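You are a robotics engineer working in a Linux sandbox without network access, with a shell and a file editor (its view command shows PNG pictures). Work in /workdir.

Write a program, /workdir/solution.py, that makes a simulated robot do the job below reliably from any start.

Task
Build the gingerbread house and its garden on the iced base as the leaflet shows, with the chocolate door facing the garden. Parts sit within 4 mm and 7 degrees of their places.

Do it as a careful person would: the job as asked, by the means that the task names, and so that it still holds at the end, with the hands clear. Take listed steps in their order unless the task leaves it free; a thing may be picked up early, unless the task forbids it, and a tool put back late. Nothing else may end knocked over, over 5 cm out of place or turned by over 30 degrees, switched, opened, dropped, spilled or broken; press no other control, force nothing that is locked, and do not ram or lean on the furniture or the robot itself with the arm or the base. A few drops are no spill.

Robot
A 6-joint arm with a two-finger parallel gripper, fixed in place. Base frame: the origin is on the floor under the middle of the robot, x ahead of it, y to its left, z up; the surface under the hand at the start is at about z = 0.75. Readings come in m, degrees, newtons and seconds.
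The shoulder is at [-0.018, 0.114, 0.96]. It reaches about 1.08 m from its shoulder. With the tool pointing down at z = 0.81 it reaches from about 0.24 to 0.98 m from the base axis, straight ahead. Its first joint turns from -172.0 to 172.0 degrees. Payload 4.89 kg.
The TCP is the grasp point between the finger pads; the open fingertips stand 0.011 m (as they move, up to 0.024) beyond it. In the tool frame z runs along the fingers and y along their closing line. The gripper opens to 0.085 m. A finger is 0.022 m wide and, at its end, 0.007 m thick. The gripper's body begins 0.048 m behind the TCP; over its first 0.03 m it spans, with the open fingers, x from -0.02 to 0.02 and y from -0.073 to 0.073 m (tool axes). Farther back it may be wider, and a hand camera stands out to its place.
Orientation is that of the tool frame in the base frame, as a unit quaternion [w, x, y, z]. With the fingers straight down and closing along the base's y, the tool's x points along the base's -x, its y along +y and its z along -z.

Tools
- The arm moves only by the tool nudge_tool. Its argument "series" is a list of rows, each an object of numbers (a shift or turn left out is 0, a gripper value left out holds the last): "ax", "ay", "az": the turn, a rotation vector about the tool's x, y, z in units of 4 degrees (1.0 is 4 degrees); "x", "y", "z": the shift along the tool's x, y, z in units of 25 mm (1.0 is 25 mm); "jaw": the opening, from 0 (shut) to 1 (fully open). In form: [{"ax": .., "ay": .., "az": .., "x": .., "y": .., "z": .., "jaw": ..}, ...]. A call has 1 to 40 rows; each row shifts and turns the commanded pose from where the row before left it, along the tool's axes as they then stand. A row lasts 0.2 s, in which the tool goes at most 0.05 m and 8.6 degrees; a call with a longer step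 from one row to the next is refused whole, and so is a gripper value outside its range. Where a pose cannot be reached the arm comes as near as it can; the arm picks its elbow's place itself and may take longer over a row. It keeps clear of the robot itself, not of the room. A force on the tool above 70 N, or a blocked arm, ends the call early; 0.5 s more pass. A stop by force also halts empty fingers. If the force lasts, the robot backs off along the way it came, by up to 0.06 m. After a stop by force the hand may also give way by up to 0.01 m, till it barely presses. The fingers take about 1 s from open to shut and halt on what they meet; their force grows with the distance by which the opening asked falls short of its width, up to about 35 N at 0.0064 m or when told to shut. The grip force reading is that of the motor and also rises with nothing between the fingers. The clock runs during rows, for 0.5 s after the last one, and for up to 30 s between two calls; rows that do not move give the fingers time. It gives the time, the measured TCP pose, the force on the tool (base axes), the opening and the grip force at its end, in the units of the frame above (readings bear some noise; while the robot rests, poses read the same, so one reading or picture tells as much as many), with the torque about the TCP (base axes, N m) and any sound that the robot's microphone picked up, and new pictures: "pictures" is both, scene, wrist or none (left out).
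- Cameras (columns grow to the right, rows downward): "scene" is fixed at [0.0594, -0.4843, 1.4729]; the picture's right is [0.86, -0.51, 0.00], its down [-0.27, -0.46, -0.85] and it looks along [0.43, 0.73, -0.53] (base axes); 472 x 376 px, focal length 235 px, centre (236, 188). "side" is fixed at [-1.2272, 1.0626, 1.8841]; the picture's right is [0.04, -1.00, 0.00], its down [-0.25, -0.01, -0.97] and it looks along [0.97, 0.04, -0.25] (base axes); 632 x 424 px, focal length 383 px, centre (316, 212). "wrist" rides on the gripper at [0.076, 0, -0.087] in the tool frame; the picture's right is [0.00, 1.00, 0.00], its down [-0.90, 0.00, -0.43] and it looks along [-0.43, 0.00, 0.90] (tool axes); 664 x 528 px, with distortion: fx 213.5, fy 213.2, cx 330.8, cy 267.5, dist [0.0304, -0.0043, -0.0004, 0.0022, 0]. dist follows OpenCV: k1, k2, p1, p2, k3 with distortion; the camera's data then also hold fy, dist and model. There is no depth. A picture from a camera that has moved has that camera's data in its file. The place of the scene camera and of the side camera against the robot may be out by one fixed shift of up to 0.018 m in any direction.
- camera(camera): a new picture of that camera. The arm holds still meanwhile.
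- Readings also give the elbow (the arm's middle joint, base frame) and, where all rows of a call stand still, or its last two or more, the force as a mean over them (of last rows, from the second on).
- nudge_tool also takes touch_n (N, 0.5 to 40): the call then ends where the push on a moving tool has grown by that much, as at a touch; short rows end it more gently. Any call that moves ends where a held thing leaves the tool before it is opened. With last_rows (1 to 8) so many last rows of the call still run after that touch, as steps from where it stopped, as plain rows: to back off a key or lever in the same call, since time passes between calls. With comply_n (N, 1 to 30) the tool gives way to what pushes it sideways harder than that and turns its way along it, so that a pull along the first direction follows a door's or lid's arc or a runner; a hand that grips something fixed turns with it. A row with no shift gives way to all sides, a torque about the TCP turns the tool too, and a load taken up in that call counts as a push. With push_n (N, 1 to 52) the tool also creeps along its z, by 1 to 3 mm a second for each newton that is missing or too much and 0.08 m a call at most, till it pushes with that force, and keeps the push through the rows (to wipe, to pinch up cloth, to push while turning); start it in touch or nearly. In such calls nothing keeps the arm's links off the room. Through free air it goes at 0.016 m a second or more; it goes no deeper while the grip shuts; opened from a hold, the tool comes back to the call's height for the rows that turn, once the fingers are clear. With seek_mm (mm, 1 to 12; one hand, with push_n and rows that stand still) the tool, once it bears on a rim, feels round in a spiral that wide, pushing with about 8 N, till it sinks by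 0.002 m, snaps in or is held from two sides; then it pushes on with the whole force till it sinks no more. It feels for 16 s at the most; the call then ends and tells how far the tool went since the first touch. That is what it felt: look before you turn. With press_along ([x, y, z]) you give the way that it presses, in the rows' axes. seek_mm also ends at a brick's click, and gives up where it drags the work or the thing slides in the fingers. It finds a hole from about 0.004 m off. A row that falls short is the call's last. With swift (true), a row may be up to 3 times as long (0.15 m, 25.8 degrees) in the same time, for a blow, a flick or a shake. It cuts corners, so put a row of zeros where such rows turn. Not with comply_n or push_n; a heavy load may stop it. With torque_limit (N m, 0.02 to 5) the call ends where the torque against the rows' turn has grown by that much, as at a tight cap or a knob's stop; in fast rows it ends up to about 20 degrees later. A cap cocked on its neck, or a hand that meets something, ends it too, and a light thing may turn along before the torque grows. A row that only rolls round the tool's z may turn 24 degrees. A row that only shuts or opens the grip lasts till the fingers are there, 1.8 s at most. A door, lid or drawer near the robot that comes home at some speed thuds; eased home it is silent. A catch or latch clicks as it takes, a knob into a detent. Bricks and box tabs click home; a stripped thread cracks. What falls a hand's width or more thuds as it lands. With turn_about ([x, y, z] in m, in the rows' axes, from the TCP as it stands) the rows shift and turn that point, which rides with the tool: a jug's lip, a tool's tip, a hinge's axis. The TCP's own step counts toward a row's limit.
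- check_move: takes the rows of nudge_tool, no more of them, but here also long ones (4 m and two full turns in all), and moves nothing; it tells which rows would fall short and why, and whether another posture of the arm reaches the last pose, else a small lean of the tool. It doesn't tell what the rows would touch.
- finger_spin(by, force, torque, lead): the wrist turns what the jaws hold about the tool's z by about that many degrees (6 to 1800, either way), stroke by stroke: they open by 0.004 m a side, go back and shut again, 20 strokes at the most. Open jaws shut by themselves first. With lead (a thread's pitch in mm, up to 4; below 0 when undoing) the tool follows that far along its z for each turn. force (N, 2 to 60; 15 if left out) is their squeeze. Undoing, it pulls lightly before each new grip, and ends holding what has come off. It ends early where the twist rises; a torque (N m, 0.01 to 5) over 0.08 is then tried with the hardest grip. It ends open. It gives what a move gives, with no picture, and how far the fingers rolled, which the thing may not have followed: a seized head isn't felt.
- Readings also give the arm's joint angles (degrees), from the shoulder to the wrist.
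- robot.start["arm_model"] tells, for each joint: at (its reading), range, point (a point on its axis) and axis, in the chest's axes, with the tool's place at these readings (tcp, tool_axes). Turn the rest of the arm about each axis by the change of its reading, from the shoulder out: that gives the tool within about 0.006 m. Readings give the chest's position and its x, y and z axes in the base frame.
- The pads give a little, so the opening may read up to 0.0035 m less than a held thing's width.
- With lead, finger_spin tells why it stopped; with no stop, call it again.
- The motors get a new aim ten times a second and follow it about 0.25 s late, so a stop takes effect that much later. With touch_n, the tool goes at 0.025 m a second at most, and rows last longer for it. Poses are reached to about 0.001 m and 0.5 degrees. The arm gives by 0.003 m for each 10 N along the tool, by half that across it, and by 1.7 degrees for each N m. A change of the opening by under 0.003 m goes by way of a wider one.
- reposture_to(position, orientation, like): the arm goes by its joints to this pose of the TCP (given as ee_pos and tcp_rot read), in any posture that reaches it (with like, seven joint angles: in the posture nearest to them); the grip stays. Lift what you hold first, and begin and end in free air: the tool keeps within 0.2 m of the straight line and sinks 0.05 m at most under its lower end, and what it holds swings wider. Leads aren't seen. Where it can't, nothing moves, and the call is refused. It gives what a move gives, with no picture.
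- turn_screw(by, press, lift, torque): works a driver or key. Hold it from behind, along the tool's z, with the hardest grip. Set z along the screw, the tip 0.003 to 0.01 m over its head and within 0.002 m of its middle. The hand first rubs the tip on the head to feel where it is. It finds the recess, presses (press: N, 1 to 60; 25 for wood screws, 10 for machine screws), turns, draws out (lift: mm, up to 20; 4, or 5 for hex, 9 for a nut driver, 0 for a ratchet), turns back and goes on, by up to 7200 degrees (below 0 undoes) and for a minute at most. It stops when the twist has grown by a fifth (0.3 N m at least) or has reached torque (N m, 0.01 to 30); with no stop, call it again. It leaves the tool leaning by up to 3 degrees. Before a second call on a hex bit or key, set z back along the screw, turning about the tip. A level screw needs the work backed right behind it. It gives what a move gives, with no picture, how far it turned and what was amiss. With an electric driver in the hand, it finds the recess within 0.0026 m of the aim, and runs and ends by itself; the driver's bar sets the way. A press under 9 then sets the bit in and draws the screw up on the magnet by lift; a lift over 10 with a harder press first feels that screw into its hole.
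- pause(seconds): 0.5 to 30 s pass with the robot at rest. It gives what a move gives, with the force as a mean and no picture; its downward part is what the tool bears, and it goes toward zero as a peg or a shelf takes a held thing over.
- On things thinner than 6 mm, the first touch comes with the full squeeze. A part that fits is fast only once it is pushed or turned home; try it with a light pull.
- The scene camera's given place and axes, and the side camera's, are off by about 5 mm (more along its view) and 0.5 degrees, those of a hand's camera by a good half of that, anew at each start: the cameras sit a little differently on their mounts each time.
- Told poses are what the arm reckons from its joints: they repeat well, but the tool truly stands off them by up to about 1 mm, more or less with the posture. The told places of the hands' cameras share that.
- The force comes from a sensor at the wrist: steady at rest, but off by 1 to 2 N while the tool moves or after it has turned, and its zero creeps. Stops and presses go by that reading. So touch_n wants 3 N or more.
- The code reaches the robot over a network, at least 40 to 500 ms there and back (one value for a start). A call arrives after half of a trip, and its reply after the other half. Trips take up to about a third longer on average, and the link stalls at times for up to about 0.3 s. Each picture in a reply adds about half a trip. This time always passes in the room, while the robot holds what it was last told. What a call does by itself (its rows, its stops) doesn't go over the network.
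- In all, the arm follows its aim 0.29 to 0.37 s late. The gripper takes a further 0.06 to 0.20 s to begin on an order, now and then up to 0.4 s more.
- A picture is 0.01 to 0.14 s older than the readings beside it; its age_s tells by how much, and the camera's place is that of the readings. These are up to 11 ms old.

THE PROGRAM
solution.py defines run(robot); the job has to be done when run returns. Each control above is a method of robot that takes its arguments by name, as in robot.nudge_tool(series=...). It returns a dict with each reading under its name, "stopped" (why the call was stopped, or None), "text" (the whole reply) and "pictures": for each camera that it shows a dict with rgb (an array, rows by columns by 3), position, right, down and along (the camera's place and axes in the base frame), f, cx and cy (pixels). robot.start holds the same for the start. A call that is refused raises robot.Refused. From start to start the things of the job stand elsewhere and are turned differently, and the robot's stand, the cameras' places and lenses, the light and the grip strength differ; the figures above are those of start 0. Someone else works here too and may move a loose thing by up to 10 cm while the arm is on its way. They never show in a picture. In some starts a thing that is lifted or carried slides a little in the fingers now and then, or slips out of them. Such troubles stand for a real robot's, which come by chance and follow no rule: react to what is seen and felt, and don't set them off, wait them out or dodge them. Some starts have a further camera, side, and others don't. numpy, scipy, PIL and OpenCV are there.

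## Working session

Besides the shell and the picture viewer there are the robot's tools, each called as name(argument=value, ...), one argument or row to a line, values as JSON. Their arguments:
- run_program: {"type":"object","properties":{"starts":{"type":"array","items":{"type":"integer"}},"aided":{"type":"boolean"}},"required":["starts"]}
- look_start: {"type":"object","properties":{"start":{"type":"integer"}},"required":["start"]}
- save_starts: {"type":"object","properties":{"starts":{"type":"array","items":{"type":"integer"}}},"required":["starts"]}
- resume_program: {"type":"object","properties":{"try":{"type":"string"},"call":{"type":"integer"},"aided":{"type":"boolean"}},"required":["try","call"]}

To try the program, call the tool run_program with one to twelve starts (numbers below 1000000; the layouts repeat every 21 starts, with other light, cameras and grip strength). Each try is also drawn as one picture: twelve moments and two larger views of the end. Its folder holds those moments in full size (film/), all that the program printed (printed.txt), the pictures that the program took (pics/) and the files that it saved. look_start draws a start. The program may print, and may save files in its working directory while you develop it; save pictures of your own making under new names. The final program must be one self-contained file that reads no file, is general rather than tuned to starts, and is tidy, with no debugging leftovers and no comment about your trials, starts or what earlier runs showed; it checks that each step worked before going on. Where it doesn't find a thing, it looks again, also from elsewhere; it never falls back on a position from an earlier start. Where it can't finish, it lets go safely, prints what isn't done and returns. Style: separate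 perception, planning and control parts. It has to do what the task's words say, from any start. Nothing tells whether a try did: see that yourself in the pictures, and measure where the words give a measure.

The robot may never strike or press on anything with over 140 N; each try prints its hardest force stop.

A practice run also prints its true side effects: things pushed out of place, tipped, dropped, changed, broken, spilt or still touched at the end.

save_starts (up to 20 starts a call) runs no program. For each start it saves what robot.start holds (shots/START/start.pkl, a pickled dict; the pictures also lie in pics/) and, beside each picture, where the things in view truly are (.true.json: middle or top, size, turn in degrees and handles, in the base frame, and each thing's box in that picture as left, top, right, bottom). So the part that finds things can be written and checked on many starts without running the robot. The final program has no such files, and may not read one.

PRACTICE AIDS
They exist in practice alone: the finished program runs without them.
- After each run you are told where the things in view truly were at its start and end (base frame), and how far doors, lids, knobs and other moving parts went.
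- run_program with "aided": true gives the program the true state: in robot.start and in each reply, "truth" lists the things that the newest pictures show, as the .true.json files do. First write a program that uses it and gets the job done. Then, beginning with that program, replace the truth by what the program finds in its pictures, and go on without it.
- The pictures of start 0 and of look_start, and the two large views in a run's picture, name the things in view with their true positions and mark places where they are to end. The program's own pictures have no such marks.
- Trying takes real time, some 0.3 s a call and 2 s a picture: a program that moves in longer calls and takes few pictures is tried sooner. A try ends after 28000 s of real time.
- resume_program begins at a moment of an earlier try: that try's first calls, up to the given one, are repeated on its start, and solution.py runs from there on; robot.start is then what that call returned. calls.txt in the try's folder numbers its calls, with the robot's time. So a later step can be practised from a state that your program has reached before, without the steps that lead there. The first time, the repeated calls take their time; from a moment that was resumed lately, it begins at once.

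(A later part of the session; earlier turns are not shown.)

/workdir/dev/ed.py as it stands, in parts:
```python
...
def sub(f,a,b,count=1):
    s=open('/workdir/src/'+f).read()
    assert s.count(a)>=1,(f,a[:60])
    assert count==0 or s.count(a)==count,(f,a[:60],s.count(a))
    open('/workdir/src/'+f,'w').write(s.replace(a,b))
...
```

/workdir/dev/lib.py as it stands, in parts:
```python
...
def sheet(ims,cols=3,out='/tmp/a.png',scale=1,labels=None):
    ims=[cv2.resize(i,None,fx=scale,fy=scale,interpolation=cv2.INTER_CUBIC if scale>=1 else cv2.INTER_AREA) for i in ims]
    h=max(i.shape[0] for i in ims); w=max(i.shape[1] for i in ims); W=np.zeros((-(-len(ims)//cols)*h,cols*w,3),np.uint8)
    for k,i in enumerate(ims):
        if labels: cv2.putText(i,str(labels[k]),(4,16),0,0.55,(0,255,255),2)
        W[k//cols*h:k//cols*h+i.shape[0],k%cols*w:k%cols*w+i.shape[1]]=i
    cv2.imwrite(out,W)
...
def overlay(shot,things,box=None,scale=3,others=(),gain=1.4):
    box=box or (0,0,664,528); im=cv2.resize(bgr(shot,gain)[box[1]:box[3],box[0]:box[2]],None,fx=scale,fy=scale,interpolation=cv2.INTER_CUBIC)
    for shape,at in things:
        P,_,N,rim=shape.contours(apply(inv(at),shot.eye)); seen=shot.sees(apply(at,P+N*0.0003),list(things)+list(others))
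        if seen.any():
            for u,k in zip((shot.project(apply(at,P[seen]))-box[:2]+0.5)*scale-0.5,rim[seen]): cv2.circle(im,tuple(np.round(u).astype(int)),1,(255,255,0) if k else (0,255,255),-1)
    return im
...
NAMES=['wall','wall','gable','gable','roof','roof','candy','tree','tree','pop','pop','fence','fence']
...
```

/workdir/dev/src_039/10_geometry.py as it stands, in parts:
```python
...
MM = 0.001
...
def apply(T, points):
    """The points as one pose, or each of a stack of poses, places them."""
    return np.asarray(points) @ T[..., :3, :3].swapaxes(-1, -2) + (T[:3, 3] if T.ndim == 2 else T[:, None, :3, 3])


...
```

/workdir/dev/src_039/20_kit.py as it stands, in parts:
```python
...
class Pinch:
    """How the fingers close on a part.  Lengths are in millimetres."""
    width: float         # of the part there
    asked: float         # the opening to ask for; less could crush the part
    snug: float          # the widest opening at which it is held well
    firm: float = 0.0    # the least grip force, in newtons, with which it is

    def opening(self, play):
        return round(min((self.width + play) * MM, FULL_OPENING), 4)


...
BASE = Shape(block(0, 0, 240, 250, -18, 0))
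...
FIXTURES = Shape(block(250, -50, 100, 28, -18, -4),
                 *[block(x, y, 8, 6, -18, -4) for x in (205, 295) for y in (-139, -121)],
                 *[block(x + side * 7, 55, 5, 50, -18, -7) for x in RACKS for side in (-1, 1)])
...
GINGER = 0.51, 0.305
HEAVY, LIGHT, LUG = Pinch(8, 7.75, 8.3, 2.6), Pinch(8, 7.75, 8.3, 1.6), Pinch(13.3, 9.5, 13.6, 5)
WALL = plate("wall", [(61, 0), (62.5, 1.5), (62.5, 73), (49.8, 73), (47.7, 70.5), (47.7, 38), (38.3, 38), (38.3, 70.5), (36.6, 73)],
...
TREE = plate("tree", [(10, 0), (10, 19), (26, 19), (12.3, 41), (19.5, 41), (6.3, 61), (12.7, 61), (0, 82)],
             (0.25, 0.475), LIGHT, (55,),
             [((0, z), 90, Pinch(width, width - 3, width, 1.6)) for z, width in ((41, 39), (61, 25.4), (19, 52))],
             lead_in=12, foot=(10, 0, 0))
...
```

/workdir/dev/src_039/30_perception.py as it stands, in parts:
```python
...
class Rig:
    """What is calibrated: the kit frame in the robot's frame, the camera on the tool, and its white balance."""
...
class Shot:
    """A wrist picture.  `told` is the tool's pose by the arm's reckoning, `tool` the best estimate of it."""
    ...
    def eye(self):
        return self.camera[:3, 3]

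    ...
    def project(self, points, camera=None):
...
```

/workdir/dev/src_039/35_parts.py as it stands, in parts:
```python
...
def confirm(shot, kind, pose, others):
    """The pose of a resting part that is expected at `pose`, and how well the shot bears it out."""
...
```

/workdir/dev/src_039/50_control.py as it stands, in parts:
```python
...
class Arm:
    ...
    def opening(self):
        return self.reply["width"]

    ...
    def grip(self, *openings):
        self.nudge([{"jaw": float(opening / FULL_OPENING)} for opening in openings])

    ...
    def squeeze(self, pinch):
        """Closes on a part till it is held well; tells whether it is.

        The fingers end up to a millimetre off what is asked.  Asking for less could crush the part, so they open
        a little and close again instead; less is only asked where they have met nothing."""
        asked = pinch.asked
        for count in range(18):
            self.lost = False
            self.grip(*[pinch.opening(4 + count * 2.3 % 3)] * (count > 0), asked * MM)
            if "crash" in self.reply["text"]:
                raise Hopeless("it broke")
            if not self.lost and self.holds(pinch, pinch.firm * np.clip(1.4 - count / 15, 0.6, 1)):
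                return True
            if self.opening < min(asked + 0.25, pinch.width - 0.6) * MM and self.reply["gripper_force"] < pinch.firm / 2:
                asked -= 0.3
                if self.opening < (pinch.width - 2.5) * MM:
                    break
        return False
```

```bash
cd /workdir; cat src/40_planning.py
```

```text
# ======================================================================================== planning

class Trouble(Exception):
    """A step did not work."""


class Hopeless(Exception):
    """A part is past saving."""


class Kinematics:
    """The arm's joints, from the model in the first reading.  Poses are in the robot's frame."""

    def __init__(self, start):
        model = start["arm_model"]
        real = np.any(model["axis"], axis=1)
        self.points = np.add(model["point"], start["chest position"])[real]
        self.axes, self.rest, self.limits = (np.array(model[key])[real] for key in ("axis", "at", "range"))
        self.tool = reading_pose(start)

    def forward(self, angles):
        """The tool's pose, and each joint's point and axis."""
        T, joints = np.eye(4), []
        for point, axis, change in zip(self.points, self.axes, angles - self.rest):
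            joints.append((apply(T, point), T[:3, :3] @ axis))
            T = T @ shift(*point) @ turn(*axis * change) @ shift(*-point)
        return T @ self.tool, *np.swapaxes(joints, 0, 1)

    def inverse(self, pose, reserve=0.0):
        """The joint angles for a pose, or None if they do not keep `reserve` away from their limits."""
        angles = self.rest.copy()
        for _ in range(40):
            tool, points, axes = self.forward(angles)
            error = np.r_[pose[:3, 3] - tool[:3, 3], np.radians(rotvec(pose @ inv(tool)))]
            if np.linalg.norm(error) < 1e-6:
                angles[-1] = wrap(angles[-1])
                return angles if (np.abs(angles - self.limits.mean(1)) < np.ptp(self.limits, 1) / 2 - reserve).all() else None
            jacobian = np.c_[np.cross(axes, tool[:3, 3] - points), axes].T
            change = np.degrees(np.linalg.lstsq(jacobian, error, rcond=1e-3)[0])
            angles += change / max(1.0, np.abs(change).max() / 25)
            angles[2] = max(angles[2], 1.0)      # the elbow stays bent the same way
        return None

    def glide(self, start, end, stride, swivel):
        """Poses on the way to `end`: the TCP goes straight, and the tool turns as the joints would turn it."""
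        distance, angle = apart(start, end)
        if distance < stride and angle < swivel:
            return [end]
        a, b = self.inverse(start, -5), self.inverse(end, -5)
        if a is None or b is None:
            raise Trouble("the arm does not reach there")
        turned = lambda count: [self.forward(angles)[0] for angles in np.linspace(a, b, count + 1)]
        rate = 8 * max(apart(p, q)[1] for p, q in pairwise(turned(8)))
        poses = turned(int(max(distance / stride, rate / swivel)) + 1)
        for pose, point in zip(poses, np.linspace(start[:3, 3], end[:3, 3], len(poses))):
            pose[:3, 3] = point
        return poses[1:-1] + [end]


def raised(pose, height):
    return shift(z=max(0.0, height - pose[2, 3])) @ pose


def legs(route, length):
    """The route in pieces of about this length; a degree of turning counts as a millimetre and a half."""
    progress = np.cumsum([0, *(np.dot(apart(a, b), [1, 1.5 * MM]) for a, b in pairwise(route))])
    pieces = progress * np.ceil(progress[-1] / length) // (progress[-1] + MM)
    return np.split(np.array(route), np.flatnonzero(np.diff(pieces)) + 1)


def nudge(misses):
    """Where to aim after so many misses, along and across in leeways: a spiral round the reckoned place."""
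    angle = np.radians(137.5) * (misses - 1)
    return np.sqrt(misses % 12) * np.array([0.6 * np.cos(angle), 0.3 * np.sin(angle)])


@dataclass
class Plan:
    """How to take a part up, and where to set it down if it cannot go straight to its place."""
    grip: Grip
    opening: float
    cost: float
    rest: np.ndarray = None


class Planner:
    """Chooses grips, seats and routes that keep the hand clear of the things, given as (shape, pose), the base and
    the fixtures first."""

    RISKS = {12: 0, 7: 0, 4: 4, 2: 11, 1: 16}    # the cost of each margin, in millimetres
    DETOUR = 16                                  # the cost of setting a part down on the way
    SHOVE = 31                                   # the cost of pushing it into the open first
    CORNER, SIZE = np.array([-700, -600]), np.array([1400, 1200])    # of the height maps, whose cells are millimetres
    BENDS = grid((0, -0.12, 0.12), (0, -0.12, -0.24, 0.12), [0])

    def __init__(self, kinematics, kit, things):
        self.kinematics, self.kit = kinematics, kit
        (_, base), _, *things = things
        self.floor, heights = (np.full(self.SIZE, level, np.float32) for level in (TABLE, -1.0))
        levels = [(oblong(0, -20, 760, 340), np.eye(4), BOARD), (oblong(0, 0, 240, 250), base, 0.0)]
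        levels += [(outline, base, SLOT) for outline in BASE_SLOTS] + [(outline, base, 0.8 * MM) for outline in BASE_PATH]
        levels += [(fixture.corners / MM, np.eye(4), fixture.far) for fixture in FIXTURES.solids]
        for outline, pose, level in levels:
            corners = self.cells(apply(pose, np.insert(outline, 2, 0, axis=1) * MM))
            cv2.fillConvexPoly(self.floor, np.array(corners[::-1], np.int32).T.copy(), level)
        for shape, pose in [*things, (LEAFLET, np.eye(4))]:
            points = apply(pose, shape.skin)
            np.maximum.at(heights, self.cells(points), points[:, 2])
        widen = lambda relief, by: cv2.dilate(relief, cv2.getStructuringElement(cv2.MORPH_ELLIPSE, (2 * by + 1,) * 2))
        self.hollows = -widen(-self.floor, 4)
        self.reliefs = {margin: np.maximum(widen(self.floor, margin) + 0.8 * MM, widen(heights, margin) + margin * MM / 2)
                        for margin in self.RISKS}

    def cells(self, points):
        return tuple(np.moveaxis(np.clip(np.round(points[..., :2] / MM).astype(int) - self.CORNER, 0, self.SIZE - 1), -1, 0))

    def overlap(self, points, margin):
        """How far the points would have to rise to be clear by the margin."""
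        return (self.reliefs[margin][self.cells(points)] - points[..., 2]).max(-1)

    def body(self, tool, opening, reserve):
        """Points on the hand and the wrist; None if the pose is not in reach with this reserve (1 is ample, 0 none)."""
        angles = self.kinematics.inverse(self.kit @ tool, 7 * reserve)
        if angles is None:
            return None
        joints = self.kinematics.forward(angles)[1]
        wrist = [*apply(inv(self.kit), joints[3:5]), apply(tool, [0, 0, -WRIST_LENGTH])]
        points = np.vstack([apply(tool, gripper(opening).skin), apply(tool, CAMERA_BODY.skin),
                            *(joint + WRIST_JOINT for joint in wrist)])
        off_own_body = np.linalg.norm((joints[3] - joints[0])[:2]) > 0.162 + 0.018 * reserve
        return points if off_own_body and points[:, 0].max() < ROOM_WALL - 0.014 * reserve else None

    def room(self, tool, opening):
        """The margin in millimetres that the hand has there and on its way in and out; -1 if that is out of reach."""
        if tool[2, 2] > -0.52:
            return -1
        if self.overlap(apply(tool, gripper(opening).skin), 1) > 0:
            return 0
        margin = max(self.RISKS)
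        for distance, reserve in ((0, 1), (0.05, 0.7)):
            points = self.body(withdrawn(tool, distance), opening, reserve)
            if points is None:
                return -1
            margin = next((less for less in self.RISKS if less <= margin and self.overlap(points, less) <= 0), 0)
        return margin

    def viewpoint(self, view):
        """The view, raised or drawn toward the middle of the work till the arm can take it."""
        inward = unit(np.array([0, -0.04, view[2, 3]]) - view[:3, 3])
        for pull, rise in sorted(grid(np.arange(12), np.arange(5)), key=sum):
            if self.room(shift(*inward * 0.02 * pull + [0, 0, 0.025 * rise]) @ view, 0.04) >= 7:
                return shift(*inward * 0.02 * pull + [0, 0, 0.025 * rise]) @ view
        raise Trouble("there is no room to look")

    def route(self, start, end, opening, load=None, clearance=10 * MM):
        """Waypoints that lead over everything.  A load, given as points in the tool frame, is kept low, so it is
        rather taken round things than over them."""
        stride, swivel, margin = (20 * MM, 6.5, 12) if load is None else (7 * MM, 4, 7)
        line = inv(self.kit) @ np.array([self.kit @ start, *self.kinematics.glide(self.kit @ start, self.kit @ end, stride, swivel)])
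        share = np.linspace(0, 1, len(line))[:, None]
        scale = min(1.0, apart(start, end)[0] / 0.25)
        ways = [steps(np.c_[3 * share * (1 - share) * ((1 - share) * a + share * b) * scale / MM, 0 * share * a]) @ line
                for a, b in product(self.BENDS, self.BENDS)]
        run = lambda way: np.r_[0, np.linalg.norm(np.diff(way[:, :2, 3], axis=0), axis=1).cumsum()]

        def cost(way):
            if load is None:
                return run(way)[-1]
            points = apply(way, load[::7])
            heights = points[..., 2].min(1) + self.overlap(points, 12) - BOARD
            off_board = np.maximum(-0.15 - points[..., 1].mean(1), 0)
            return np.diff(run(way)) @ (1 + (heights + 3 * off_board)[1:] / 0.03) + 5 * np.diff(run(way)).max()

        for way in sorted(ways, key=cost)[:60]:
            needs = []
            for tool, gone in zip(way, run(way)):
                points = self.body(tool, opening, 0 if gone > 0.04 else -1)
                if points is None:
                    break
                points = points if load is None else np.vstack([points, apply(tool, load)])
                needs.append(tool[2, 3] + self.overlap(points, margin) + clearance)
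            else:
                if load is None:
                    way[:, 2, 3] = np.maximum(way[:, 2, 3], max(needs))
                    return [*way[:-1:2], way[-1], end]
                needs[0], needs[-1] = max(needs[0], start[2, 3]), max(needs[-1], end[2, 3])
                way[:, 2, 3] = (maximum_filter1d(needs, 3) - 2 * np.abs(run(way)[:, None] - run(way))).max(1)
                return [*way, end]
        raise Trouble("there is no way there")

    def options(self, part, pose, grips):
        """The plans for taking a part at this pose with these grips, the best first."""
        plans = []
        for grip in grips:
            tool = pose @ grip.tool
            cost = grip.cost + abs(wrap(heading_of(tool) - 80)) / 90 + 6 * part.failed.count(grip)
            for play, tightness in ((12, 0), (7, 2.5), (5, 5)):
                opening = grip.pinch.opening(play)
                margin = self.room(tool, opening)
                if margin > 0:
                    plans.append(Plan(grip, opening, cost + tightness + self.RISKS[margin]))
                if margin < 0 or margin >= 7:
                    break
        return sorted(plans, key=lambda plan: plan.cost)

    def free_places(self, kind, turned, spots, margin):
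        """The poses at those spots where a part that is turned so can rest, with this margin all round."""
        turned = turned @ inv(kind.shape.middle)
        turned = shift(z=-apply(turned, kind.shape.skin)[:, 2].min()) @ turned
        points = spots[:, None] + apply(turned, kind.shape.skin[::3])
        levels = self.floor[self.cells(points)].max(1)
        borne = (levels[:, None] - self.hollows[self.cells(points)] < MM).mean(1)
        even = borne >= (0.7 if kind in PLATES and abs(turned[2, 1]) > 0.9 else 1)
        free = even & (levels >= BOARD - MM) & (self.overlap(points, margin) < levels + 2 * MM)
        return [shift(*spot[:2], level) @ turned for spot, level in zip(spots[free], levels[free])]

    def resting_places(self, kind, pose):
        """Free level places for a part in each of its stances, the most open and the nearest first."""
        spots = grid(np.arange(-0.33, 0.28, 0.03), np.arange(-0.165, 0.11, 0.025), [0])
        around = np.insert(ring(0, 0, 0.1, 8) + ring(0, 0, 0.2, 12), 2, 0, axis=1)
        crowding = np.maximum(self.reliefs[12][self.cells(spots[:, None] + around)] - BOARD, 0).mean(1)
        spots = spots[np.argsort(crowding + 0.06 * np.linalg.norm(spots - pose[:3, 3], axis=1))]
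        places = [entry for stance, yaw in product(kind.stances, range(0, 360, 45))
                  for entry in enumerate(self.free_places(kind, turn(z=yaw) @ stance, spots, 7)[:12:2])]
        return [place for _, place in sorted(places, key=lambda entry: entry[0])]

    def landing(self, kind, pose, grip):
        """The nearest place to stand a plate that is at this pose, with room for the hand and for some error."""
        spots = grid(np.arange(-0.35, 0.3, 0.008), np.arange(-0.17, 0.13, 0.008), [0])
        yaw = bearing(pose[:3, 0])
        places = [place for way in {yaw, yaw // 90 * 90, yaw // 90 * 90 + 90}
                  for place in self.free_places(kind, turn(z=way), spots, 12)]
        for place in sorted(places, key=lambda place: np.dot(apart(place, pose), [1, MM])):
            if self.room(shift(z=-6 * MM) @ place @ grip.tool, grip.pinch.opening(12)) >= 7:
                return place
        raise Trouble("there is no room to set it down")

    def bed(self, pose, grip):
        """An open place to lay down a pop that is at this pose."""
        for place, spin in product(self.resting_places(POP, pose), range(0, 360, 15)):
            if self.room(place @ turn(z=spin) @ grip.tool, grip.pinch.opening(12)) >= 7:
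                return place @ turn(z=spin)
        raise Trouble("there is no room to lay it down")

    def lift(self, kind, pose, grip):
        """Tool poses that take a gripped part off its resting place.

        A lying gable would swing down from its lug, so it is tipped up with its foot on the ground, as far as the
        hand has room."""
        if grip.pinch is not LUG:
            return [shift(*(pose[:3, 2] if pose[2, 2] > 0.7 else np.array([0, 0, 1])) * 14 * MM) @ pose @ grip.tool]
        hinge, tools = shift(*apply(pose, [0, np.sign(pose[2, 1]) * 4 * MM, 0])), []
        for angles in np.linspace(0, rotvec(swing(pose[:3, 2], [0, 0, 1])), 13)[1:]:
            tipped = hinge @ turn(*angles) @ inv(hinge) @ pose
            points = apply(tipped, kind.shape.skin)
            tool = shift(z=(self.floor[self.cells(points)] - points[:, 2]).max() + 1.5 * MM) @ tipped @ grip.tool
            if tools and self.room(tool, LUG.opening(0)) < 1:
                break
            tools.append(tool)
        return tools

    def detour(self, part, pose):
        """The first move on the shortest way from an awkward pose to one from which the part can go to its place."""
        grips, places = part.kind.grips, self.resting_places(part.kind, pose)
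        fits = lru_cache(None)(lambda i, grip: self.room(places[i] @ grip.tool, grip.pinch.opening(12)) >= 4)
        options, onward = self.options(part, pose, grips), [grip for grip in grips if grip.final and grip.cost < 2]
        for plan in options:
            if plan.grip.pinch is LUG:
                plan.cost += 3 * max(0, 9 - len(self.lift(part.kind, pose, plan.grip)))
        options.sort(key=lambda plan: plan.cost)
        for _ in range(3):
            useful = [i for i in range(len(places)) if any(fits(i, grip) for grip in onward)]
            for plan, i in product(options, useful):
                if fits(i, plan.grip):
                    return replace(plan, cost=plan.cost + self.DETOUR, rest=places[i])
            onward = [grip for grip in grips if grip.cost < 2 and any(fits(i, grip) for i in useful)]
        return None

    def ready(self, kind, pose):
        """Whether a part rests so that, once gripped, it is known well enough to go straight to its place."""
        if kind is POP and pose[2, 2] < 0.97:
            return abs(pose[2, 2] - POP_LYING[2, 2]) < 1e-4 and np.ptp(self.floor[self.cells(apply(pose, POP_AXIS))]) < MM
        return kind not in PLATES or stands(pose)

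    def take(self, part, seats):
        """The best plan for taking a part up; None if there is no room to."""
        grips = [grip for grip in part.kind.grips if grip.final] if self.ready(part.kind, part.pose) else []
        plans = self.options(part, part.pose, grips)[:8]
        for plan in plans:
            margin = max(self.room(seat @ plan.grip.tool, plan.grip.pinch.opening(7)) for seat in seats)
            plan.cost += self.RISKS.get(margin, 30) / 2
        plans = sorted(plans, key=lambda plan: plan.cost)[:1]
        if not plans or plans[0].cost > self.DETOUR + 8:
            plans += filter(None, [self.detour(part, part.pose)])
        return min(plans, key=lambda plan: plan.cost, default=None)

    def shove(self, part):
        """Two tool poses between which the fingertips push a lying part into the open; None if they cannot."""
        points = apply(part.pose, part.kind.shape.skin)
        if points[:, 2].max() - self.floor[self.cells(points)].min() > 0.045 or stands(part.pose) and part.kind in PLATES:
            return None
        centre, strokes = part.pose[:3, 3] if part.kind is POP else points.mean(0), []
        for length, way in grid((0.02, 0.035, 0.055), range(0, 360, 15)):
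            frame = shift(*centre) @ turn(z=way)
            swept = points + np.arange(length, 4 * MM, -5 * MM)[:, None, None] * frame[:3, 0]
            if self.overlap(swept, 1).max() > 2 * MM:
                continue
            around = swept[0].mean(0) + np.insert(ring(0, 0, 0.07, 12) + ring(0, 0, 0.16, 12), 2, 0, axis=1)
            crowding = np.clip(self.reliefs[7][self.cells(around)] - points[:, 2].min(), 0, 0.03).mean() / MM
            crowding += next((risk for margin, risk in self.RISKS.items() if self.overlap(swept[0], margin) < 2 * MM), 20)
            x, y, z = apply(inv(frame), points).T
            for rise, heading in grid((0, 0.3, 0.55), range(0, 360, 90)):
                tip = rise * z.max()
                back = x[(np.abs(y) < 14 * MM) & (z > tip - 2 * MM)].min() - 14 * MM
                stroke = [frame @ hand(back + gone, 0, tip + fingertip(SHOVING), heading) for gone in (0, length + 3 * MM)]
                strokes.append((crowding + 100 * length + 4 * rise + abs(wrap(way + heading - 80)) / 90, stroke))
        for least in (4, 1):
            for _, (start, end) in sorted(strokes, key=lambda entry: entry[0]):
                if all(self.room(tool, SHOVING) >= least for tool in (start, (start + end) / 2, end)):
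                    return start, end
        return None

    def seat(self, seats, held, opening):
        """The seat that leaves the hand most room and lets the camera see the base."""
        def merit(seat):
            tool = seat @ inv(held)
            room = self.room(tool, opening)
            view = np.cos(np.radians(heading_of(tool) - bearing([0, 0.06, 0] - seat[:3, 3])))
            return -np.inf if room < 0 else (room or -10) + 3 * view

        best = max(seats, key=merit)
        if merit(best) == -np.inf:
            raise Trouble("its place is out of reach")
        return best
```

```bash
cd /workdir/dev && cat ed.py && python3 - <<'EOF'
from ed import *
sub('20_kit.py','''    firm: float = 0.0    # the least grip force, in newtons, with which it is
''','''    firm: float = 0.0    # the least grip force, in newtons, with which it is
    run_up: tuple = (4, 7)       # the least and the most play from which to close on it anew
''')
sub('20_kit.py','''HEAVY, LIGHT, LUG = Pinch(8, 7.75, 8.3, 2.6), Pinch(8, 7.75, 8.3, 1.6), Pinch(13.3, 9.5, 13.6, 5)''',
'''HEAVY, LIGHT, LUG = Pinch(8, 7.6, 8.3, 2.6, (2, 3)), Pinch(8, 7.6, 8.3, 1.6, (2, 3)), Pinch(13.3, 9.5, 13.6, 5)''')
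sub('50_control.py','''self.grip(*[pinch.opening(4 + count * 2.3 % 3)] * (count > 0), asked * MM)''',
'''play = np.interp(count * 0.77 % 1, [0, 1], pinch.run_up)
            self.grip(*[pinch.opening(play)] * (count > 0), asked * MM)''')
EOF
cat /workdir/src/10_geometry.py | sed -n 1,140p
```

```text
import re
def sub(f,a,b,count=1):
    s=open('/workdir/src/'+f).read()
    assert s.count(a)>=1,(f,a[:60])
    assert count==0 or s.count(a)==count,(f,a[:60],s.count(a))
    open('/workdir/src/'+f,'w').write(s.replace(a,b))
def swap(f,start,end,new):
    """replace from the line that begins with start up to (not including) end"""
    s=open('/workdir/src/'+f).read()
    assert s.count(start)==1,(f,start,s.count(start))
    i=s.index(start); j=len(s) if end is None else s.index(end,i+len(start))
    open('/workdir/src/'+f,'w').write(s[:i]+new+s[j:])
"""Builds the gingerbread house and its garden on the iced base.

Parts: geometry, kit model, perception, planning, control, job.
Poses are 4x4 matrices, lengths are metres and angles degrees.  The kit frame has its origin in the
middle of the iced top, z up, and the garden on its -y side.
"""
from collections.abc import Callable
from contextlib import suppress
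from copy import copy
from dataclasses import dataclass, field, replace
from functools import cached_property, lru_cache, partial
from itertools import pairwise, product

import cv2
import numpy as np
from scipy.ndimage import binary_fill_holes, gaussian_filter1d, maximum_filter1d
from scipy.optimize import least_squares
from scipy.spatial.transform import Rotation

MM = 0.001


# ======================================================================================== geometry

def shift(x=0.0, y=0.0, z=0.0):
    T = np.eye(4)
    T[:3, 3] = x, y, z
    return T


def turn(x=0.0, y=0.0, z=0.0):
    """The pose that turns by this rotation vector."""
    T = np.eye(4)
    T[:3, :3] = cv2.Rodrigues(np.radians([x, y, z]))[0]
    return T


def step(v):
    """The pose for six numbers: a shift in millimetres and a rotation vector."""
    return shift(*np.multiply(v[:3], MM)) @ turn(*v[3:6])


def steps(rows):
    """The poses for many such rows at once."""
    poses = np.tile(np.eye(4), (len(rows), 1, 1))
    poses[:, :3, :3] = Rotation.from_rotvec(rows[:, 3:], degrees=True).as_matrix()
    poses[:, :3, 3] = rows[:, :3] * MM
    return poses


def rotvec(T):
    return Rotation.from_matrix(T[:3, :3]).as_rotvec(degrees=True)


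def inv(T):
    return np.linalg.inv(T)


def apply(T, points):
    """The points as one pose, or each of a stack of poses, places them."""
    return np.asarray(points) @ T[..., :3, :3].swapaxes(-1, -2) + (T[:3, 3] if T.ndim == 2 else T[:, None, :3, 3])


def unit(v):
    return v / (np.linalg.norm(v, axis=-1, keepdims=True) + 1e-12)


def wrap(angle, around=0.0):
    return (angle - around + 180.0) % 360.0 - 180.0 + around


def bearing(v):
    return float(np.degrees(np.arctan2(v[1], v[0])))


def swing(a, b):
    """The shortest turn that takes direction a to direction b."""
    axis = np.cross(a, b) + [1e-9, 0, 0]
    return turn(*axis / np.linalg.norm(axis) * angle_between(a, b))


def angle_between(a, b):
    return float(np.degrees(np.arctan2(np.linalg.norm(np.cross(a, b)), np.dot(a, b))))


def apart(a, b):
    """How far two poses are from each other: distance and angle."""
    return np.linalg.norm(a[:3, 3] - b[:3, 3]), np.linalg.norm(rotvec(inv(a) @ b))


def cross2(a, b):
    return a[..., 0] * b[..., 1] - a[..., 1] * b[..., 0]


def grid(*axes):
    """Every combination of the values, one to a row."""
    return np.stack(np.meshgrid(*axes, indexing="ij"), -1).reshape(-1, len(axes))


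def between(a, b, count):
    return a + (b - a) * np.arange(1, count + 1)[:, None] / (count + 1)


class Prism:
    """An outline (x, z) drawn out from y = near to y = far, all in millimetres, set at `frame`."""

    def __init__(self, outline, near, far, frame=np.eye(4)):
        corners = np.array(outline, float) * MM
        if cross2(corners, np.roll(corners, -1, 0)).sum() < 0:
            corners = corners[::-1]
        self.corners, self.sides = corners, np.roll(corners, -1, 0) - corners
        self.near, self.far = near * MM, far * MM
        self.frame, self.into = frame, inv(frame)
        self.vertices = self.lift(corners, [self.near, self.far])

    def lift(self, flat, depths):
        return apply(self.frame, np.vstack([np.insert(flat, 1, y, axis=1) for y in depths]))

    def covers(self, q):
        """Whether the points (x, z) lie within the outline."""
        a, d = self.corners - q[:, None], self.sides
        straddles = (a[..., 1] > 0) != (a[..., 1] + d[:, 1] > 0)
        return (straddles & (cross2(a, d) * d[:, 1] > 0)).sum(1) % 2 == 1

    def blocks(self, points, eye):
        """Whether the prism lies between each point and the eye."""
        p = apply(self.into, points)
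        d = apply(self.into, eye) - p
        t = (np.array([self.near, self.far]) - p[:, 1:2]) / (d[:, 1:2] + 1e-12)
        t0, t1 = np.maximum(t.min(1), 0), np.minimum(t.max(1), 1)
        start, way = (p + t0[:, None] * d)[:, ::2], ((t1 - t0)[:, None] * d)[:, None, ::2]
        a = self.corners - start[:, None]
        det = cross2(way, self.sides) + 1e-18
        s, u = cross2(a, self.sides) / det, cross2(a, way) / det
        return (t1 > t0) & (((s > 0) & (s < 1) & (u >= 0) & (u < 1)).any(1) | self.covers(start))

    def skin(self, spacing=3 * MM):
        """Points all over the surface."""
        cover = lambda a, b: np.linspace(a, b, int(np.linalg.norm(b - a) / spacing) + 2)
        rim = np.vstack([cover(a, a + side) for a, side in zip(self.corners, self.sides)])
```

```bash
cd /workdir; sed -n 140,260p src/10_geometry.py; cat src/30_perception.py
```

```text
        rim = np.vstack([cover(a, a + side) for a, side in zip(self.corners, self.sides)])
        face = grid(*map(cover, self.corners.min(0), self.corners.max(0)))
        return np.vstack([self.lift(rim, cover(self.near, self.far)),
                          self.lift(face[self.covers(face)], [self.near, self.far])])

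    def patches(self, spacing):
        """Patches that cover the surface: their middles, and their normals times their areas."""
        spread = lambda a, b: np.linspace(a, b, 2 * int(np.linalg.norm(b - a) / spacing) + 3)[1::2]
        face = grid(*map(spread, self.corners.min(0), self.corners.max(0)))
        face, area = face[self.covers(face)], cross2(self.corners, self.sides).sum() / 2
        pieces = [(self.lift(face, [y]), [0, side * area, 0]) for y, side in ((self.near, -1), (self.far, 1))]
        pieces += [(self.lift(spread(a, a + (x, z)), spread(self.near, self.far)), np.multiply([z, 0, -x], self.far - self.near))
                   for a, (x, z) in zip(self.corners, self.sides)]
        return np.array([(point, self.frame[:3, :3] @ normal / len(points)) for points, normal in pieces for point in points])

    @cached_property
    def edges(self):
        """Samples on the edges: points, directions, and the normals of the two faces that meet there."""
        n = len(self.corners)
        normals = np.insert(unit(self.sides[:, ::-1] * [1, -1]), 1, 0, axis=1) @ self.frame[:3, :3].T
        near, far, axis = self.vertices[:n], self.vertices[n:], self.frame[:3, 1]
        rows = []
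        for i in range(n):
            for a, b, other, least in ((near[i], near[(i + 1) % n], -axis, 1), (far[i], far[(i + 1) % n], axis, 1),
                                       (near[i], far[i], normals[i - 1], 4)):
                count = max(least, int(np.linalg.norm(b - a) / (3 * MM)))
                rows += [(point, unit(b - a), normals[i], other) for point in between(a, b, count)]
        return np.array(rows).transpose(1, 0, 2)

    def contours(self, eye, grazing):
        """The edge samples that face the eye: points, directions, outward normals, and which are on the rim."""
        points, along, first, second = self.edges
        a, b = ((unit(eye - points) * normal).sum(1) for normal in (first, second))
        rim = (a > 0) != (b > 0)
        keep = rim | ((np.minimum(a, b) > grazing) & ((first * second).sum(1) < 0.85))
        return points[keep], along[keep], unit(first + second)[keep], rim[keep]


class Capsule:
    """A ball around the origin, drawn out by `length` along -z; it has the methods of a prism."""

    def __init__(self, diameter, length=0):
        self.radius, self.reach = diameter / 2 * MM, np.array([0, 0, -length * MM])
        self.vertices = self.skin(self.radius / 2)

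    def blocks(self, points, eye):
        way = unit(eye - points)
        across = lambda v: v - (v * way).sum(1, keepdims=True) * way
        reach = across(self.reach)
        share = np.clip((points * reach).sum(1) / ((reach ** 2).sum(1) + 1e-12), 0, 1)
        offset = points - share[:, None] * self.reach
        return np.linalg.norm(np.where((offset * way).sum(1, keepdims=True) < 0, across(offset), offset), axis=1) < self.radius

    def skin(self, spacing=3 * MM):
        count = int(4 * np.pi * (self.radius / spacing) ** 2)
        z, angle = np.linspace(-1, 1, count), np.arange(count) * np.pi * (3 - np.sqrt(5))
        ball = self.radius * np.c_[np.sqrt(1 - z * z) * np.cos(angle), np.sqrt(1 - z * z) * np.sin(angle), z]
        return np.vstack([ball + self.reach * share for share in np.linspace(1, 0, int(-self.reach[2] / spacing) + 1)])

    def contours(self, eye, grazing):
        sight = eye - self.reach
        sine = self.radius / np.linalg.norm(sight)
        circle = np.array(ring(0, 0, 2, int(2 * np.pi * self.radius / (1.5 * MM)))) * np.sqrt(1 - sine ** 2)
        out = apply(swing([0, 0, 1], unit(sight)), np.insert(circle, 2, sine, axis=1))
        out = out[out @ self.reach >= 0]
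        points, along = self.reach + self.radius * out, unit(np.cross(sight, out))
        axis = between(0, self.reach, int(-self.reach[2] / (1.5 * MM)))
        for side in unit(np.cross(eye, self.reach)) * [[1], [-1]]:
            points, along, out = (np.vstack([rows, more + 0 * axis]) for rows, more in
                                  ((points, axis + self.radius * side), (along, unit(self.reach)), (out, side)))
        return points, along, out, np.ones(len(out), bool)


class Shape:
    """A rigid thing made of prisms and capsules; the `rough` ones are too inexact to give contours."""

    def __init__(self, *exact, rough=()):
        self.exact, self.solids = exact, [*exact, *rough]

    @cached_property
    def skin(self):
        return np.vstack([solid.skin() for solid in self.solids])

    @cached_property
    def middle(self):
        return shift(*(self.skin.min(0) + self.skin.max(0)) / 2)

    @cached_property
    def size(self):
        return np.ptp(self.skin, axis=0).max()

    def contours(self, eye, grazing=0.2):
        return [np.concatenate(column) for column in zip(*(solid.contours(eye, grazing) for solid in self.exact))]


LYING = np.eye(4)[[0, 2, 1, 3]]      # frame of a prism with outline (x, y), drawn along z
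SIDEWAYS = np.eye(4)[[1, 0, 2, 3]]   # frame of a prism with outline (y, z), drawn along x


def mirrored(half):
    return list(half) + [(-x, z) for x, z in reversed(half) if x]


def oblong(x, y, width, length):
    return [(x + i * width / 2, y + j * length / 2) for i, j in ((-1, -1), (1, -1), (1, 1), (-1, 1))]


def ring(x, y, diameter, count=24):
    angles = np.arange(count) * 2 * np.pi / count
    return [(x + diameter / 2 * np.cos(a), y + diameter / 2 * np.sin(a)) for a in angles]


def block(x, y, width, length, bottom, top):
    return Prism(oblong(x, y, width, length), bottom, top, LYING)


# ====================================================================================== perception

CAMERA_MOUNT = shift(0.076, 0, -0.087) @ turn(y=-25.5) @ turn(z=90)


@dataclass
class Rig:
    """What is calibrated: the kit frame in the robot's frame, the camera on the tool, and its white balance."""
    kit: np.ndarray = field(default_factory=lambda: shift(z=BASE_HEIGHT))
    mount: np.ndarray = field(default_factory=CAMERA_MOUNT.copy)
    gain: np.ndarray = field(default_factory=lambda: np.ones(3))


def reading_pose(reply):
    """The tool's pose in the robot's frame; the wrist camera's axes, where given, are the finer reading."""
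    T = shift(*reply["ee_pos"])
    picture = (reply.get("pictures") or {}).get("wrist")
    if picture:
        axes = np.array([picture[k] for k in ("right", "down", "along")]).T
        T[:3, :3] = Rotation.from_matrix(axes).as_matrix() @ CAMERA_MOUNT[:3, :3].T
    else:
        T[:3, :3] = Rotation.from_quat(np.roll(reply["tcp_rot"], -1)).as_matrix()
    return T


class Shot:
    """A wrist picture.  `told` is the tool's pose by the arm's reckoning, `tool` the best estimate of it."""

    def __init__(self, reply, rig):
        picture = reply["pictures"]["wrist"]
        self.rgb = (np.asarray(picture["rgb"]) * rig.gain).astype(np.float32)
        self.focal = np.array([picture["f"], picture.get("fy", picture["f"])])
        self.centre = np.array([picture["cx"], picture["cy"]])
        self.distortion = np.asarray(picture.get("dist", np.zeros(5)), float)
        self.tool = self.told = inv(rig.kit) @ reading_pose(reply)
        self.mount, self.gripper = rig.mount, gripper(round(reply["width"], 4))

    @property
    def camera(self):
        return self.tool @ self.mount

    @property
    def eye(self):
        return self.camera[:3, 3]

    def past_fingers(self, hiding=Shape()):
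        """The same shot, taken as if the gripper hid nothing, or only as much as this shape."""
        bare = copy(self)
        bare.gripper = hiding
        return bare

    def project(self, points, camera=None):
        q = apply(inv(self.camera if camera is None else camera), points)
        depth = np.maximum(q[..., 2], 0.3 * np.abs(q[..., :2]).max(-1) + 1e-6)
        x, y = q[..., 0] / depth, q[..., 1] / depth
        k1, k2, p1, p2, k3 = self.distortion
        r = np.minimum(x * x + y * y, 4.5)
        gain = 1 + r * (k1 + r * (k2 + r * k3))
        return np.stack([x * gain + 2 * p1 * x * y + p2 * (r + 2 * x * x),
                         y * gain + 2 * p2 * x * y + p1 * (r + 2 * y * y)], -1) * self.focal + self.centre

    def rays(self, pixels):
        """Unit directions of view through the pixels."""
        flat = (np.reshape(pixels, (-1, 1, 2)) - self.centre) / self.focal
        flat = cv2.undistortPoints(flat, np.eye(3), self.distortion)[:, 0]
        return unit(np.c_[flat, np.ones(len(flat))]) @ self.camera[:3, :3].T

    def sample(self, pixels, image=None, smooth=cv2.INTER_LINEAR):
        spots = np.asarray(pixels, np.float32)
        values = cv2.remap(self.rgb if image is None else image, spots.reshape(-1, spots.shape[-2], 2), None, smooth,
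                           borderMode=cv2.BORDER_REPLICATE)
        return values.reshape(spots.shape[:-1] + values.shape[2:])

    def framed(self, pixels, margin=5):
        return ((pixels > margin) & (pixels < np.array(self.rgb.shape[1::-1]) - 1 - margin)).all(-1)

    def ground(self, pixels, level):
        """Where the rays through the pixels meet a level plane; far away if they don't."""
        rays = self.rays(pixels)
        return self.eye + rays * (level - self.eye[2]) / np.minimum(rays[:, 2:], -0.01)

    def mask(self, things=(), margin=3):
        """The pixels that the gripper and the things, given as (shape, pose), may cover."""
        mask = np.zeros(self.rgb.shape[:2], np.uint8)
        for shape, at in [(self.gripper, self.tool), *things]:
            for solid in shape.solids:
                pixels = self.project(apply(at, solid.vertices))
                if self.framed(pixels, -100).any():
                    cv2.fillConvexPoly(mask, cv2.convexHull(np.round(pixels).astype(np.int32)), 1)
        return cv2.dilate(mask, np.ones((2 * margin + 1,) * 2, np.uint8))

    def sees(self, points, things=()):
        """Which points show in the picture, past the gripper and the things."""
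        seen = self.framed(self.project(points))
        for shape, at in [(self.gripper, self.tool), *things]:
            local, eye = apply(inv(at), points), apply(inv(at), self.eye)
            for solid in shape.solids:
                if seen.any():
                    seen[seen] = ~solid.blocks(local[seen], eye)
        return seen

    def normals(self, points, along):
        """Pixels of edge samples, and unit normals of the edges in the picture."""
        pixels = self.project(points)
        tangent = unit(self.project(points + along * 0.1 * MM) - pixels)
        return pixels, tangent[..., ::-1] * [-1, 1]

    def find_edges(self, pixels, normals, reach, rising=False):
        """Where the clearest edge lies along each normal, and how strong it is."""
        steps = np.arange(-reach - 2, reach + 2.01, 0.25)
        line = pixels[:, None] + normals[:, None] * steps[:, None]
        tangent = (normals[:, ::-1] * [1, -1])[:, None]
        profile = np.mean([self.sample(line + k * tangent, smooth=cv2.INTER_CUBIC) for k in (-1, 0, 1)], 0)
        slope = 4 * gaussian_filter1d(profile, 2, axis=1, order=1)
        strength = slope.mean(2) if rising else np.sqrt((slope ** 2).mean(2))
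        peaks = (strength[:, 1:-1] >= strength[:, :-2]) & (strength[:, 1:-1] > strength[:, 2:])
        merit = peaks * strength[:, 1:-1] * (np.abs(steps[1:-1]) <= reach) / (1 + (steps[1:-1] / reach) ** 2)
        rows, i = np.arange(len(pixels)), merit.argmax(1) + 1
        a, b, c = (strength[rows, i + k] for k in (-1, 0, 1))
        offset = steps[i] + 0.25 * np.clip((a - c) / (2 * (a - 2 * b + c) - 1e-9), -1, 1)
        return pixels + normals * offset[:, None], np.where(merit.max(1) > 0, b, 0)

    def top_view(self, level, things=()):
        """The picture laid out on a level plane: the cells' places, their colours, and which are in plain view."""
        axis = np.arange(-0.55, 0.55, CELL)
        x, y = np.meshgrid(axis + self.tool[0, 3], axis + self.tool[1, 3])
        places = np.dstack([x, y, np.full_like(x, level)])
        pixels = self.project(places)
        seen = self.framed(pixels) & (self.sample(pixels, self.mask(things), cv2.INTER_NEAREST) == 0)
        return places, self.sample(pixels), seen


CELL = 2.5 * MM      # of top views


def match_pattern(places, evidence, outlines, half):
    """The level pose at which the outlines best match the evidence of a top view, and the match (0 to 1)."""
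    noise = np.random.default_rng(0).normal(0, 0.01, evidence.shape)
    evidence = (cv2.GaussianBlur(evidence, (0, 0), 1.5) + noise).astype(np.float32)
    best = None, 0.0
    for yaw in range(0, 360, 3):
        pattern = np.zeros((2 * half + 1,) * 2, np.float32)
        for outline in outlines:
            corners = np.array(outline) * MM @ turn(z=yaw)[:2, :2].T / CELL + half
            cv2.fillPoly(pattern, [np.round(corners * 16).astype(np.int32)], 1.0, shift=4)
        match = cv2.matchTemplate(evidence, cv2.GaussianBlur(pattern, (0, 0), 1.5), cv2.TM_CCOEFF_NORMED)
        _, score, _, (column, row) = cv2.minMaxLoc(match)
        if score > best[1]:
            best = shift(*places[row + half, column + half]) @ turn(z=yaw), score
    return best


def hunt(merits, slack, count=1200):
    """The six numbers, each within about its slack, for the move that scores best; by random tries that close in.

    merits(moves, reach) rates moves, the best so far first, by what lies `reach` pixels to either side of edges."""
    random, elite = np.random.default_rng(0), np.zeros((1, 6))
    for scatter, reach in ((1.0, 3.0), (0.4, 2.0), (0.15, 1.5), (0.06, 1.0)):
        tries = np.vstack([elite, random.choice(elite, count) + random.normal(0, scatter, (count, 6)) * slack])
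        elite = tries[np.argsort(0.5 * ((tries / slack) ** 2).sum(1) - merits(steps(tries), reach))[:30]]
    return elite[0]


def solve(misfit, start, spread, softness):
    """Robust least squares on pixel misfits, with each unknown held toward zero by its spread."""
    def residuals(v):
        r = misfit(v)
        return np.r_[np.sign(r) * softness * np.sqrt(np.log1p((r / softness) ** 2)), v / spread]

    return least_squares(residuals, start, x_scale=spread, max_nfev=25).x


# ------------------------------------------------------------------------------------ the iced base

def base_edges():
    """Samples on the edges of the iced top: points, directions, and normals toward the icing."""
    rows = []
    rims = [(o, 0, 1) for o in BASE_SLOTS + BASE_HOLES] + [(o, 0.8, 1) for o in BASE_PATH]
    for outline, height, sign in rims + [(oblong(0, 0, 240.2, 250.2), 0, -1)]:
        corners = np.c_[outline, np.full(len(outline), height)] * MM
        for a, b in zip(corners, np.roll(corners, -1, 0)):
            count, along = max(1, int(np.linalg.norm(b - a) / (4 * MM))), unit(b - a)
            rows += [(point, along, sign * np.cross(along, [0, 0, 1])) for point in between(a, b, count)]
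    return np.array(rows).transpose(1, 0, 2)


BASE_EDGES = base_edges()


def match_base(shot, base, reach, things=()):
    """Edge points of the iced top, the pixels where they were found, their normals, and the share of the
    visible ones that were found."""
    points, along, toward_icing = BASE_EDGES
    on_rim = np.abs(points).max(1) > 0.12
    side_shows = ((apply(inv(base), shot.eye) - points) * toward_icing).sum(1) < 0
    seen = shot.sees(apply(base, points), things) & ~(on_rim & side_shows)
    if seen.sum() < 10:
        return points[:0], np.zeros((0, 2)), np.zeros((0, 2)), 0.0
    placed = apply(base, points[seen])
    pixels, normals = shot.normals(placed, along[seen] @ base[:3, :3].T)
    icing = shot.project(placed + toward_icing[seen] @ base[:3, :3].T * 0.1 * MM) - pixels
    normals *= np.sign((icing * normals).sum(1))[:, None]
    found, strength = shot.find_edges(pixels, normals, reach, rising=True)
    good = strength > 4
    return points[seen][good], found[good], normals[good], good.mean()


def spot_base(shot):
    """A rough pose of the iced base from its pattern of slots, and how well that matched (0 to 1)."""
    places, colours, seen = shot.top_view(0.0)
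    grey = colours.min(2)
    around = cv2.morphologyEx(grey, cv2.MORPH_CLOSE, np.ones((9, 9), np.uint8))
    dark = np.clip((around - grey) / (around + 20), 0, 0.4) * seen
    on_white = np.clip(around / np.percentile(around[seen], 98), 0, 1) ** 2
    return match_pattern(places, dark * on_white, BASE_SLOTS + BASE_HOLES + BASE_PATH, 55)


def register(shot, base, reaches=(4, 2, 1.5), slack=1.5, twist=0.15, things=()):
    """The base's pose as this shot shows it near the given one, and the share of its edges that bear it out."""
    v = np.zeros(6)
    for reach in reaches:
        points, found, normals, share = match_base(shot, base @ step(v), reach, things)
        if len(points) < 30:
            return base, 0.0
        misfit = lambda v: ((shot.project(apply(base @ step(v), points)) - found) * normals).sum(1)
        v = solve(misfit, v, np.array([slack] * 3 + [min(twist, 0.3)] * 2 + [twist]), reach / 4)
    return base @ step(v), share * (np.abs(misfit(v)) < 0.7).mean()


def follow_base(shot, base, things):
    """Like register, but it also finds a base that has been pushed aside."""
    points, _, toward_icing = BASE_EDGES[:, shot.sees(apply(base, BASE_EDGES[0]), things)]

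    def merits(moves, reach):
        icing, beside = (shot.sample(shot.project(apply(base @ moves, points + side * toward_icing * reach * MM))).min(-1)
                         for side in (1, -1))
        return np.tanh((icing - beside) / 25).sum(1)

    found = [register(shot, base, things=things)]
    if found[0][1] < 0.85 and len(points) > 30:
        pushed = base @ step(hunt(merits, np.array([22, 22, 0.01, 0.01, 0.01, 4]), 4000))
        found.append(register(shot, pushed, twist=0.5, things=things))
    return max(found, key=lambda entry: entry[1])


def calibrate(shots, rig):
    """A better rig from several shots of the base, and the share of the base's edges that bear it out."""
    def unpack(v):
        cameras = [shot.tool @ step(v[10 + 6 * i:16 + 6 * i]) @ CAMERA_MOUNT @ step(v[4:10])
                   for i, shot in enumerate(shots)]
        return step([*v[:3], 0, 0, v[3]]), cameras

    def misfit(v):
        base, cameras = unpack(v)
        return np.concatenate([((shot.project(apply(base, points), camera) - found) * normals).sum(1)
                               for shot, camera, (points, found, normals, _) in zip(shots, cameras, matches)])

    own = [register(shot, np.eye(4), (10, 6, 3, 2), 20, 3)[0] for shot in shots]
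    matches = [match_base(shot, base, 2) for shot, base in zip(shots, own)]
    if min(len(match[0]) for match in matches) < 30:
        return rig, 0.0
    spread = np.array([50, 50, 20, 10] + [6] * 3 + [0.6] * 3 + ([0.3] * 3 + [0.05] * 3) * len(shots))
    v = solve(misfit, solve(misfit, 0 * spread, spread, 5.0), spread, 0.5)
    share = (np.abs(misfit(v)) < 0.7).mean() * np.mean([match[3] for match in matches])
    spots = grid(np.arange(-100, 101, 20), np.arange(-80, 121, 20), [0]) * MM
    icing = [shot.sample(shot.project(p[shot.sees(p)])) for shot, p in zip(shots, (apply(b, spots) for b in own))]
    gain = rig.gain * 170 / np.median(np.vstack(icing), 0)
    return Rig(rig.kit @ unpack(v)[0], CAMERA_MOUNT @ step(v[4:10]), gain), share
```

```bash
cd /workdir/dev && sed -n 1,200p lib.py | grep -n "^def \|^class " ; grep -n "def overlay" -A22 lib.py; cat > /tmp/t.py <<'EOF'
from ev_hover import *
name='tree'
ims=[];res=[]
for d,n,i,rep,rig,ps in [c for c in cases if NAMES[c[2]]==name]:
    others=[(BASE,np.eye(4)),(FIXTURES,np.eye(4))]+[(P[k].kind.shape,p) for k,p in enumerate(ps) if p is not None and k!=i]
    sh=Shot(rep,Rig(**rig))
    pose,s=confirm(sh,P[i].kind,ps[i],others)
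    res.append((pose[1,3]*1000-55,d,n,i,s))
for r in sorted(res)[:12]: print(r)
EOF
python3 - < /tmp/t.py
```

```text
5:def six(T): return np.r_[T[:3,3]*1000,rotvec(T)]
6:def note(*a): print(*a)
7:def rundir(k,s='*'): return k if isinstance(k,str) else sorted(glob.glob('/workdir/runs/%03d_start%s'%(k,s)))[0]
8:class Run:
27:def bgr(shot,gain=1.25): return np.ascontiguousarray(np.clip(shot.rgb[:,:,::-1]*gain,0,255).astype(np.uint8))
28:def sheet(ims,cols=3,out='/tmp/a.png',scale=1,labels=None):
35:def show(r,ns,cols=4,scale=0.75,box=(0,0,664,440),out='/tmp/a.png'):
37:def overlay(shot,things,box=None,scale=3,others=(),gain=1.4):
44:def rect(shot,at,xr,zr,res=0.00017,gain=1.6,y=0):
49:def start_shot(k):
51:def truth(r,n):
58:def true_held(r,n):
67:def listing(k,st,a=0,b=9999,W=150,calls=True):
77:def span(k,st,name):
86:def jumps(k,st,tol=1.5):
99:def things_at(r,n,shot=None):
103:def before(k,st,word):
111:def kin_of(r):
114:def holds_of(r):
123:def true_move(r,n,i,held):
129:def L(k,st,a,b):
141:def F(k,st,a,b):
37:def overlay(shot,things,box=None,scale=3,others=(),gain=1.4):
38-    box=box or (0,0,664,528); im=cv2.resize(bgr(shot,gain)[box[1]:box[3],box[0]:box[2]],None,fx=scale,fy=scale,interpolation=cv2.INTER_CUBIC)
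39-    for shape,at in things:
40-        P,_,N,rim=shape.contours(apply(inv(at),shot.eye)); seen=shot.sees(apply(at,P+N*0.0003),list(things)+list(others))
41-        if seen.any():
42-            for u,k in zip((shot.project(apply(at,P[seen]))-box[:2]+0.5)*scale-0.5,rim[seen]): cv2.circle(im,tuple(np.round(u).astype(int)),1,(255,255,0) if k else (0,255,255),-1)
43-    return im
44-def rect(shot,at,xr,zr,res=0.00017,gain=1.6,y=0):
45-    import cam0
46-    class C:
47-        pic={'rgb':np.clip(shot.rgb,0,255).astype(np.uint8)}; proj=staticmethod(shot.project)
48-    return cam0.ortho(C,apply(at,[0,y,0]),at[:3,0],at[:3,2],xr,zr,res,gain)
49-def start_shot(k):
50-    d=pickle.load(open(f'/workdir/shots/{k}/start.pkl','rb')); return Shot(d,Rig())
51-def truth(r,n):
52-    out=[]
53-    for t in r.calls[n].get('truth',[]):
54-        out.append((t['name'],np.round(apply(inv(r.kit),t['centre'])*1000,1),round(wrap(t['yaw']+45)),t['tilt']))
55-    return out
56-NAMES=['wall','wall','gable','gable','roof','roof','candy','tree','tree','pop','pop','fence','fence']
57-MID={'wall':36.5,'gable':50.5,'roof':14,'candy':0,'tree':41,'pop':-19,'fence':22.5}
58-def true_held(r,n):
59-    """truth of carried part: centre in tool frame minus believed, tilt"""
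(np.float64(-3.0802087799379905), '035_start213', 227, 7, np.float64(0.7866666666666666))
(np.float64(-2.6721064817944793), '035_start213', 274, 8, np.float64(0.7333333333333333))
(np.float64(-1.9691863951541606), '039_start213', 411, 8, np.float64(0.72))
(np.float64(-1.8768459377317583), '034_start206', 260, 8, np.float64(0.8076923076923077))
(np.float64(-1.7598972793313479), '039_start220', 436, 8, np.float64(0.7564102564102564))
(np.float64(-1.5892329467517925), '039_start222', 436, 7, np.float64(0.72))
(np.float64(-1.5696945138434586), '035_start215', 283, 8, np.float64(0.7866666666666666))
(np.float64(-1.5000662685521746), '039_start213', 382, 7, np.float64(0.6538461538461539))
(np.float64(-1.3567810428465137), '039_start216', 425, 8, np.float64(0.7553191489361702))
(np.float64(-0.8676207831785803), '034_start208', 208, 8, np.float64(0.8108108108108109))
(np.float64(-0.6921816042918181), '035_start214', 238, 8, np.float64(0.7564102564102564))
(np.float64(-0.6756847511633737), '034_start210', 256, 8, np.float64(0.7692307692307693))
```

```bash
cd /workdir/dev && cat > /tmp/t.py <<'EOF'
from ev_hover import *
name='tree'
ims=[];lab=[]
for d,n,i,rep,rig,ps in [c for c in cases if NAMES[c[2]]==name and (c[0],c[1]) in (('035_start213',227),('039_start220',436),('039_start222',436),('034_start206',260))]:
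    others=[(BASE,np.eye(4)),(FIXTURES,np.eye(4))]+[(P[k].kind.shape,p) for k,p in enumerate(ps) if p is not None and k!=i]
    sh=Shot(rep,Rig(**rig))
    pose,s=confirm(sh,P[i].kind,ps[i],others)
    u=sh.project(apply(pose,TREE.shape.skin)); c=((u.min(0)+u.max(0))/2).astype(int)
    box=(c[0]-30,c[1]-65,c[0]+30,c[1]+65)
    ims.append(overlay(sh,[(TREE.shape,pose)],box,5,others)); ims.append(overlay(sh,[],box,5,others))
sheet(ims,cols=4,scale=0.8)
EOF
python3 - < /tmp/t.py
```

```text
(no output)
```

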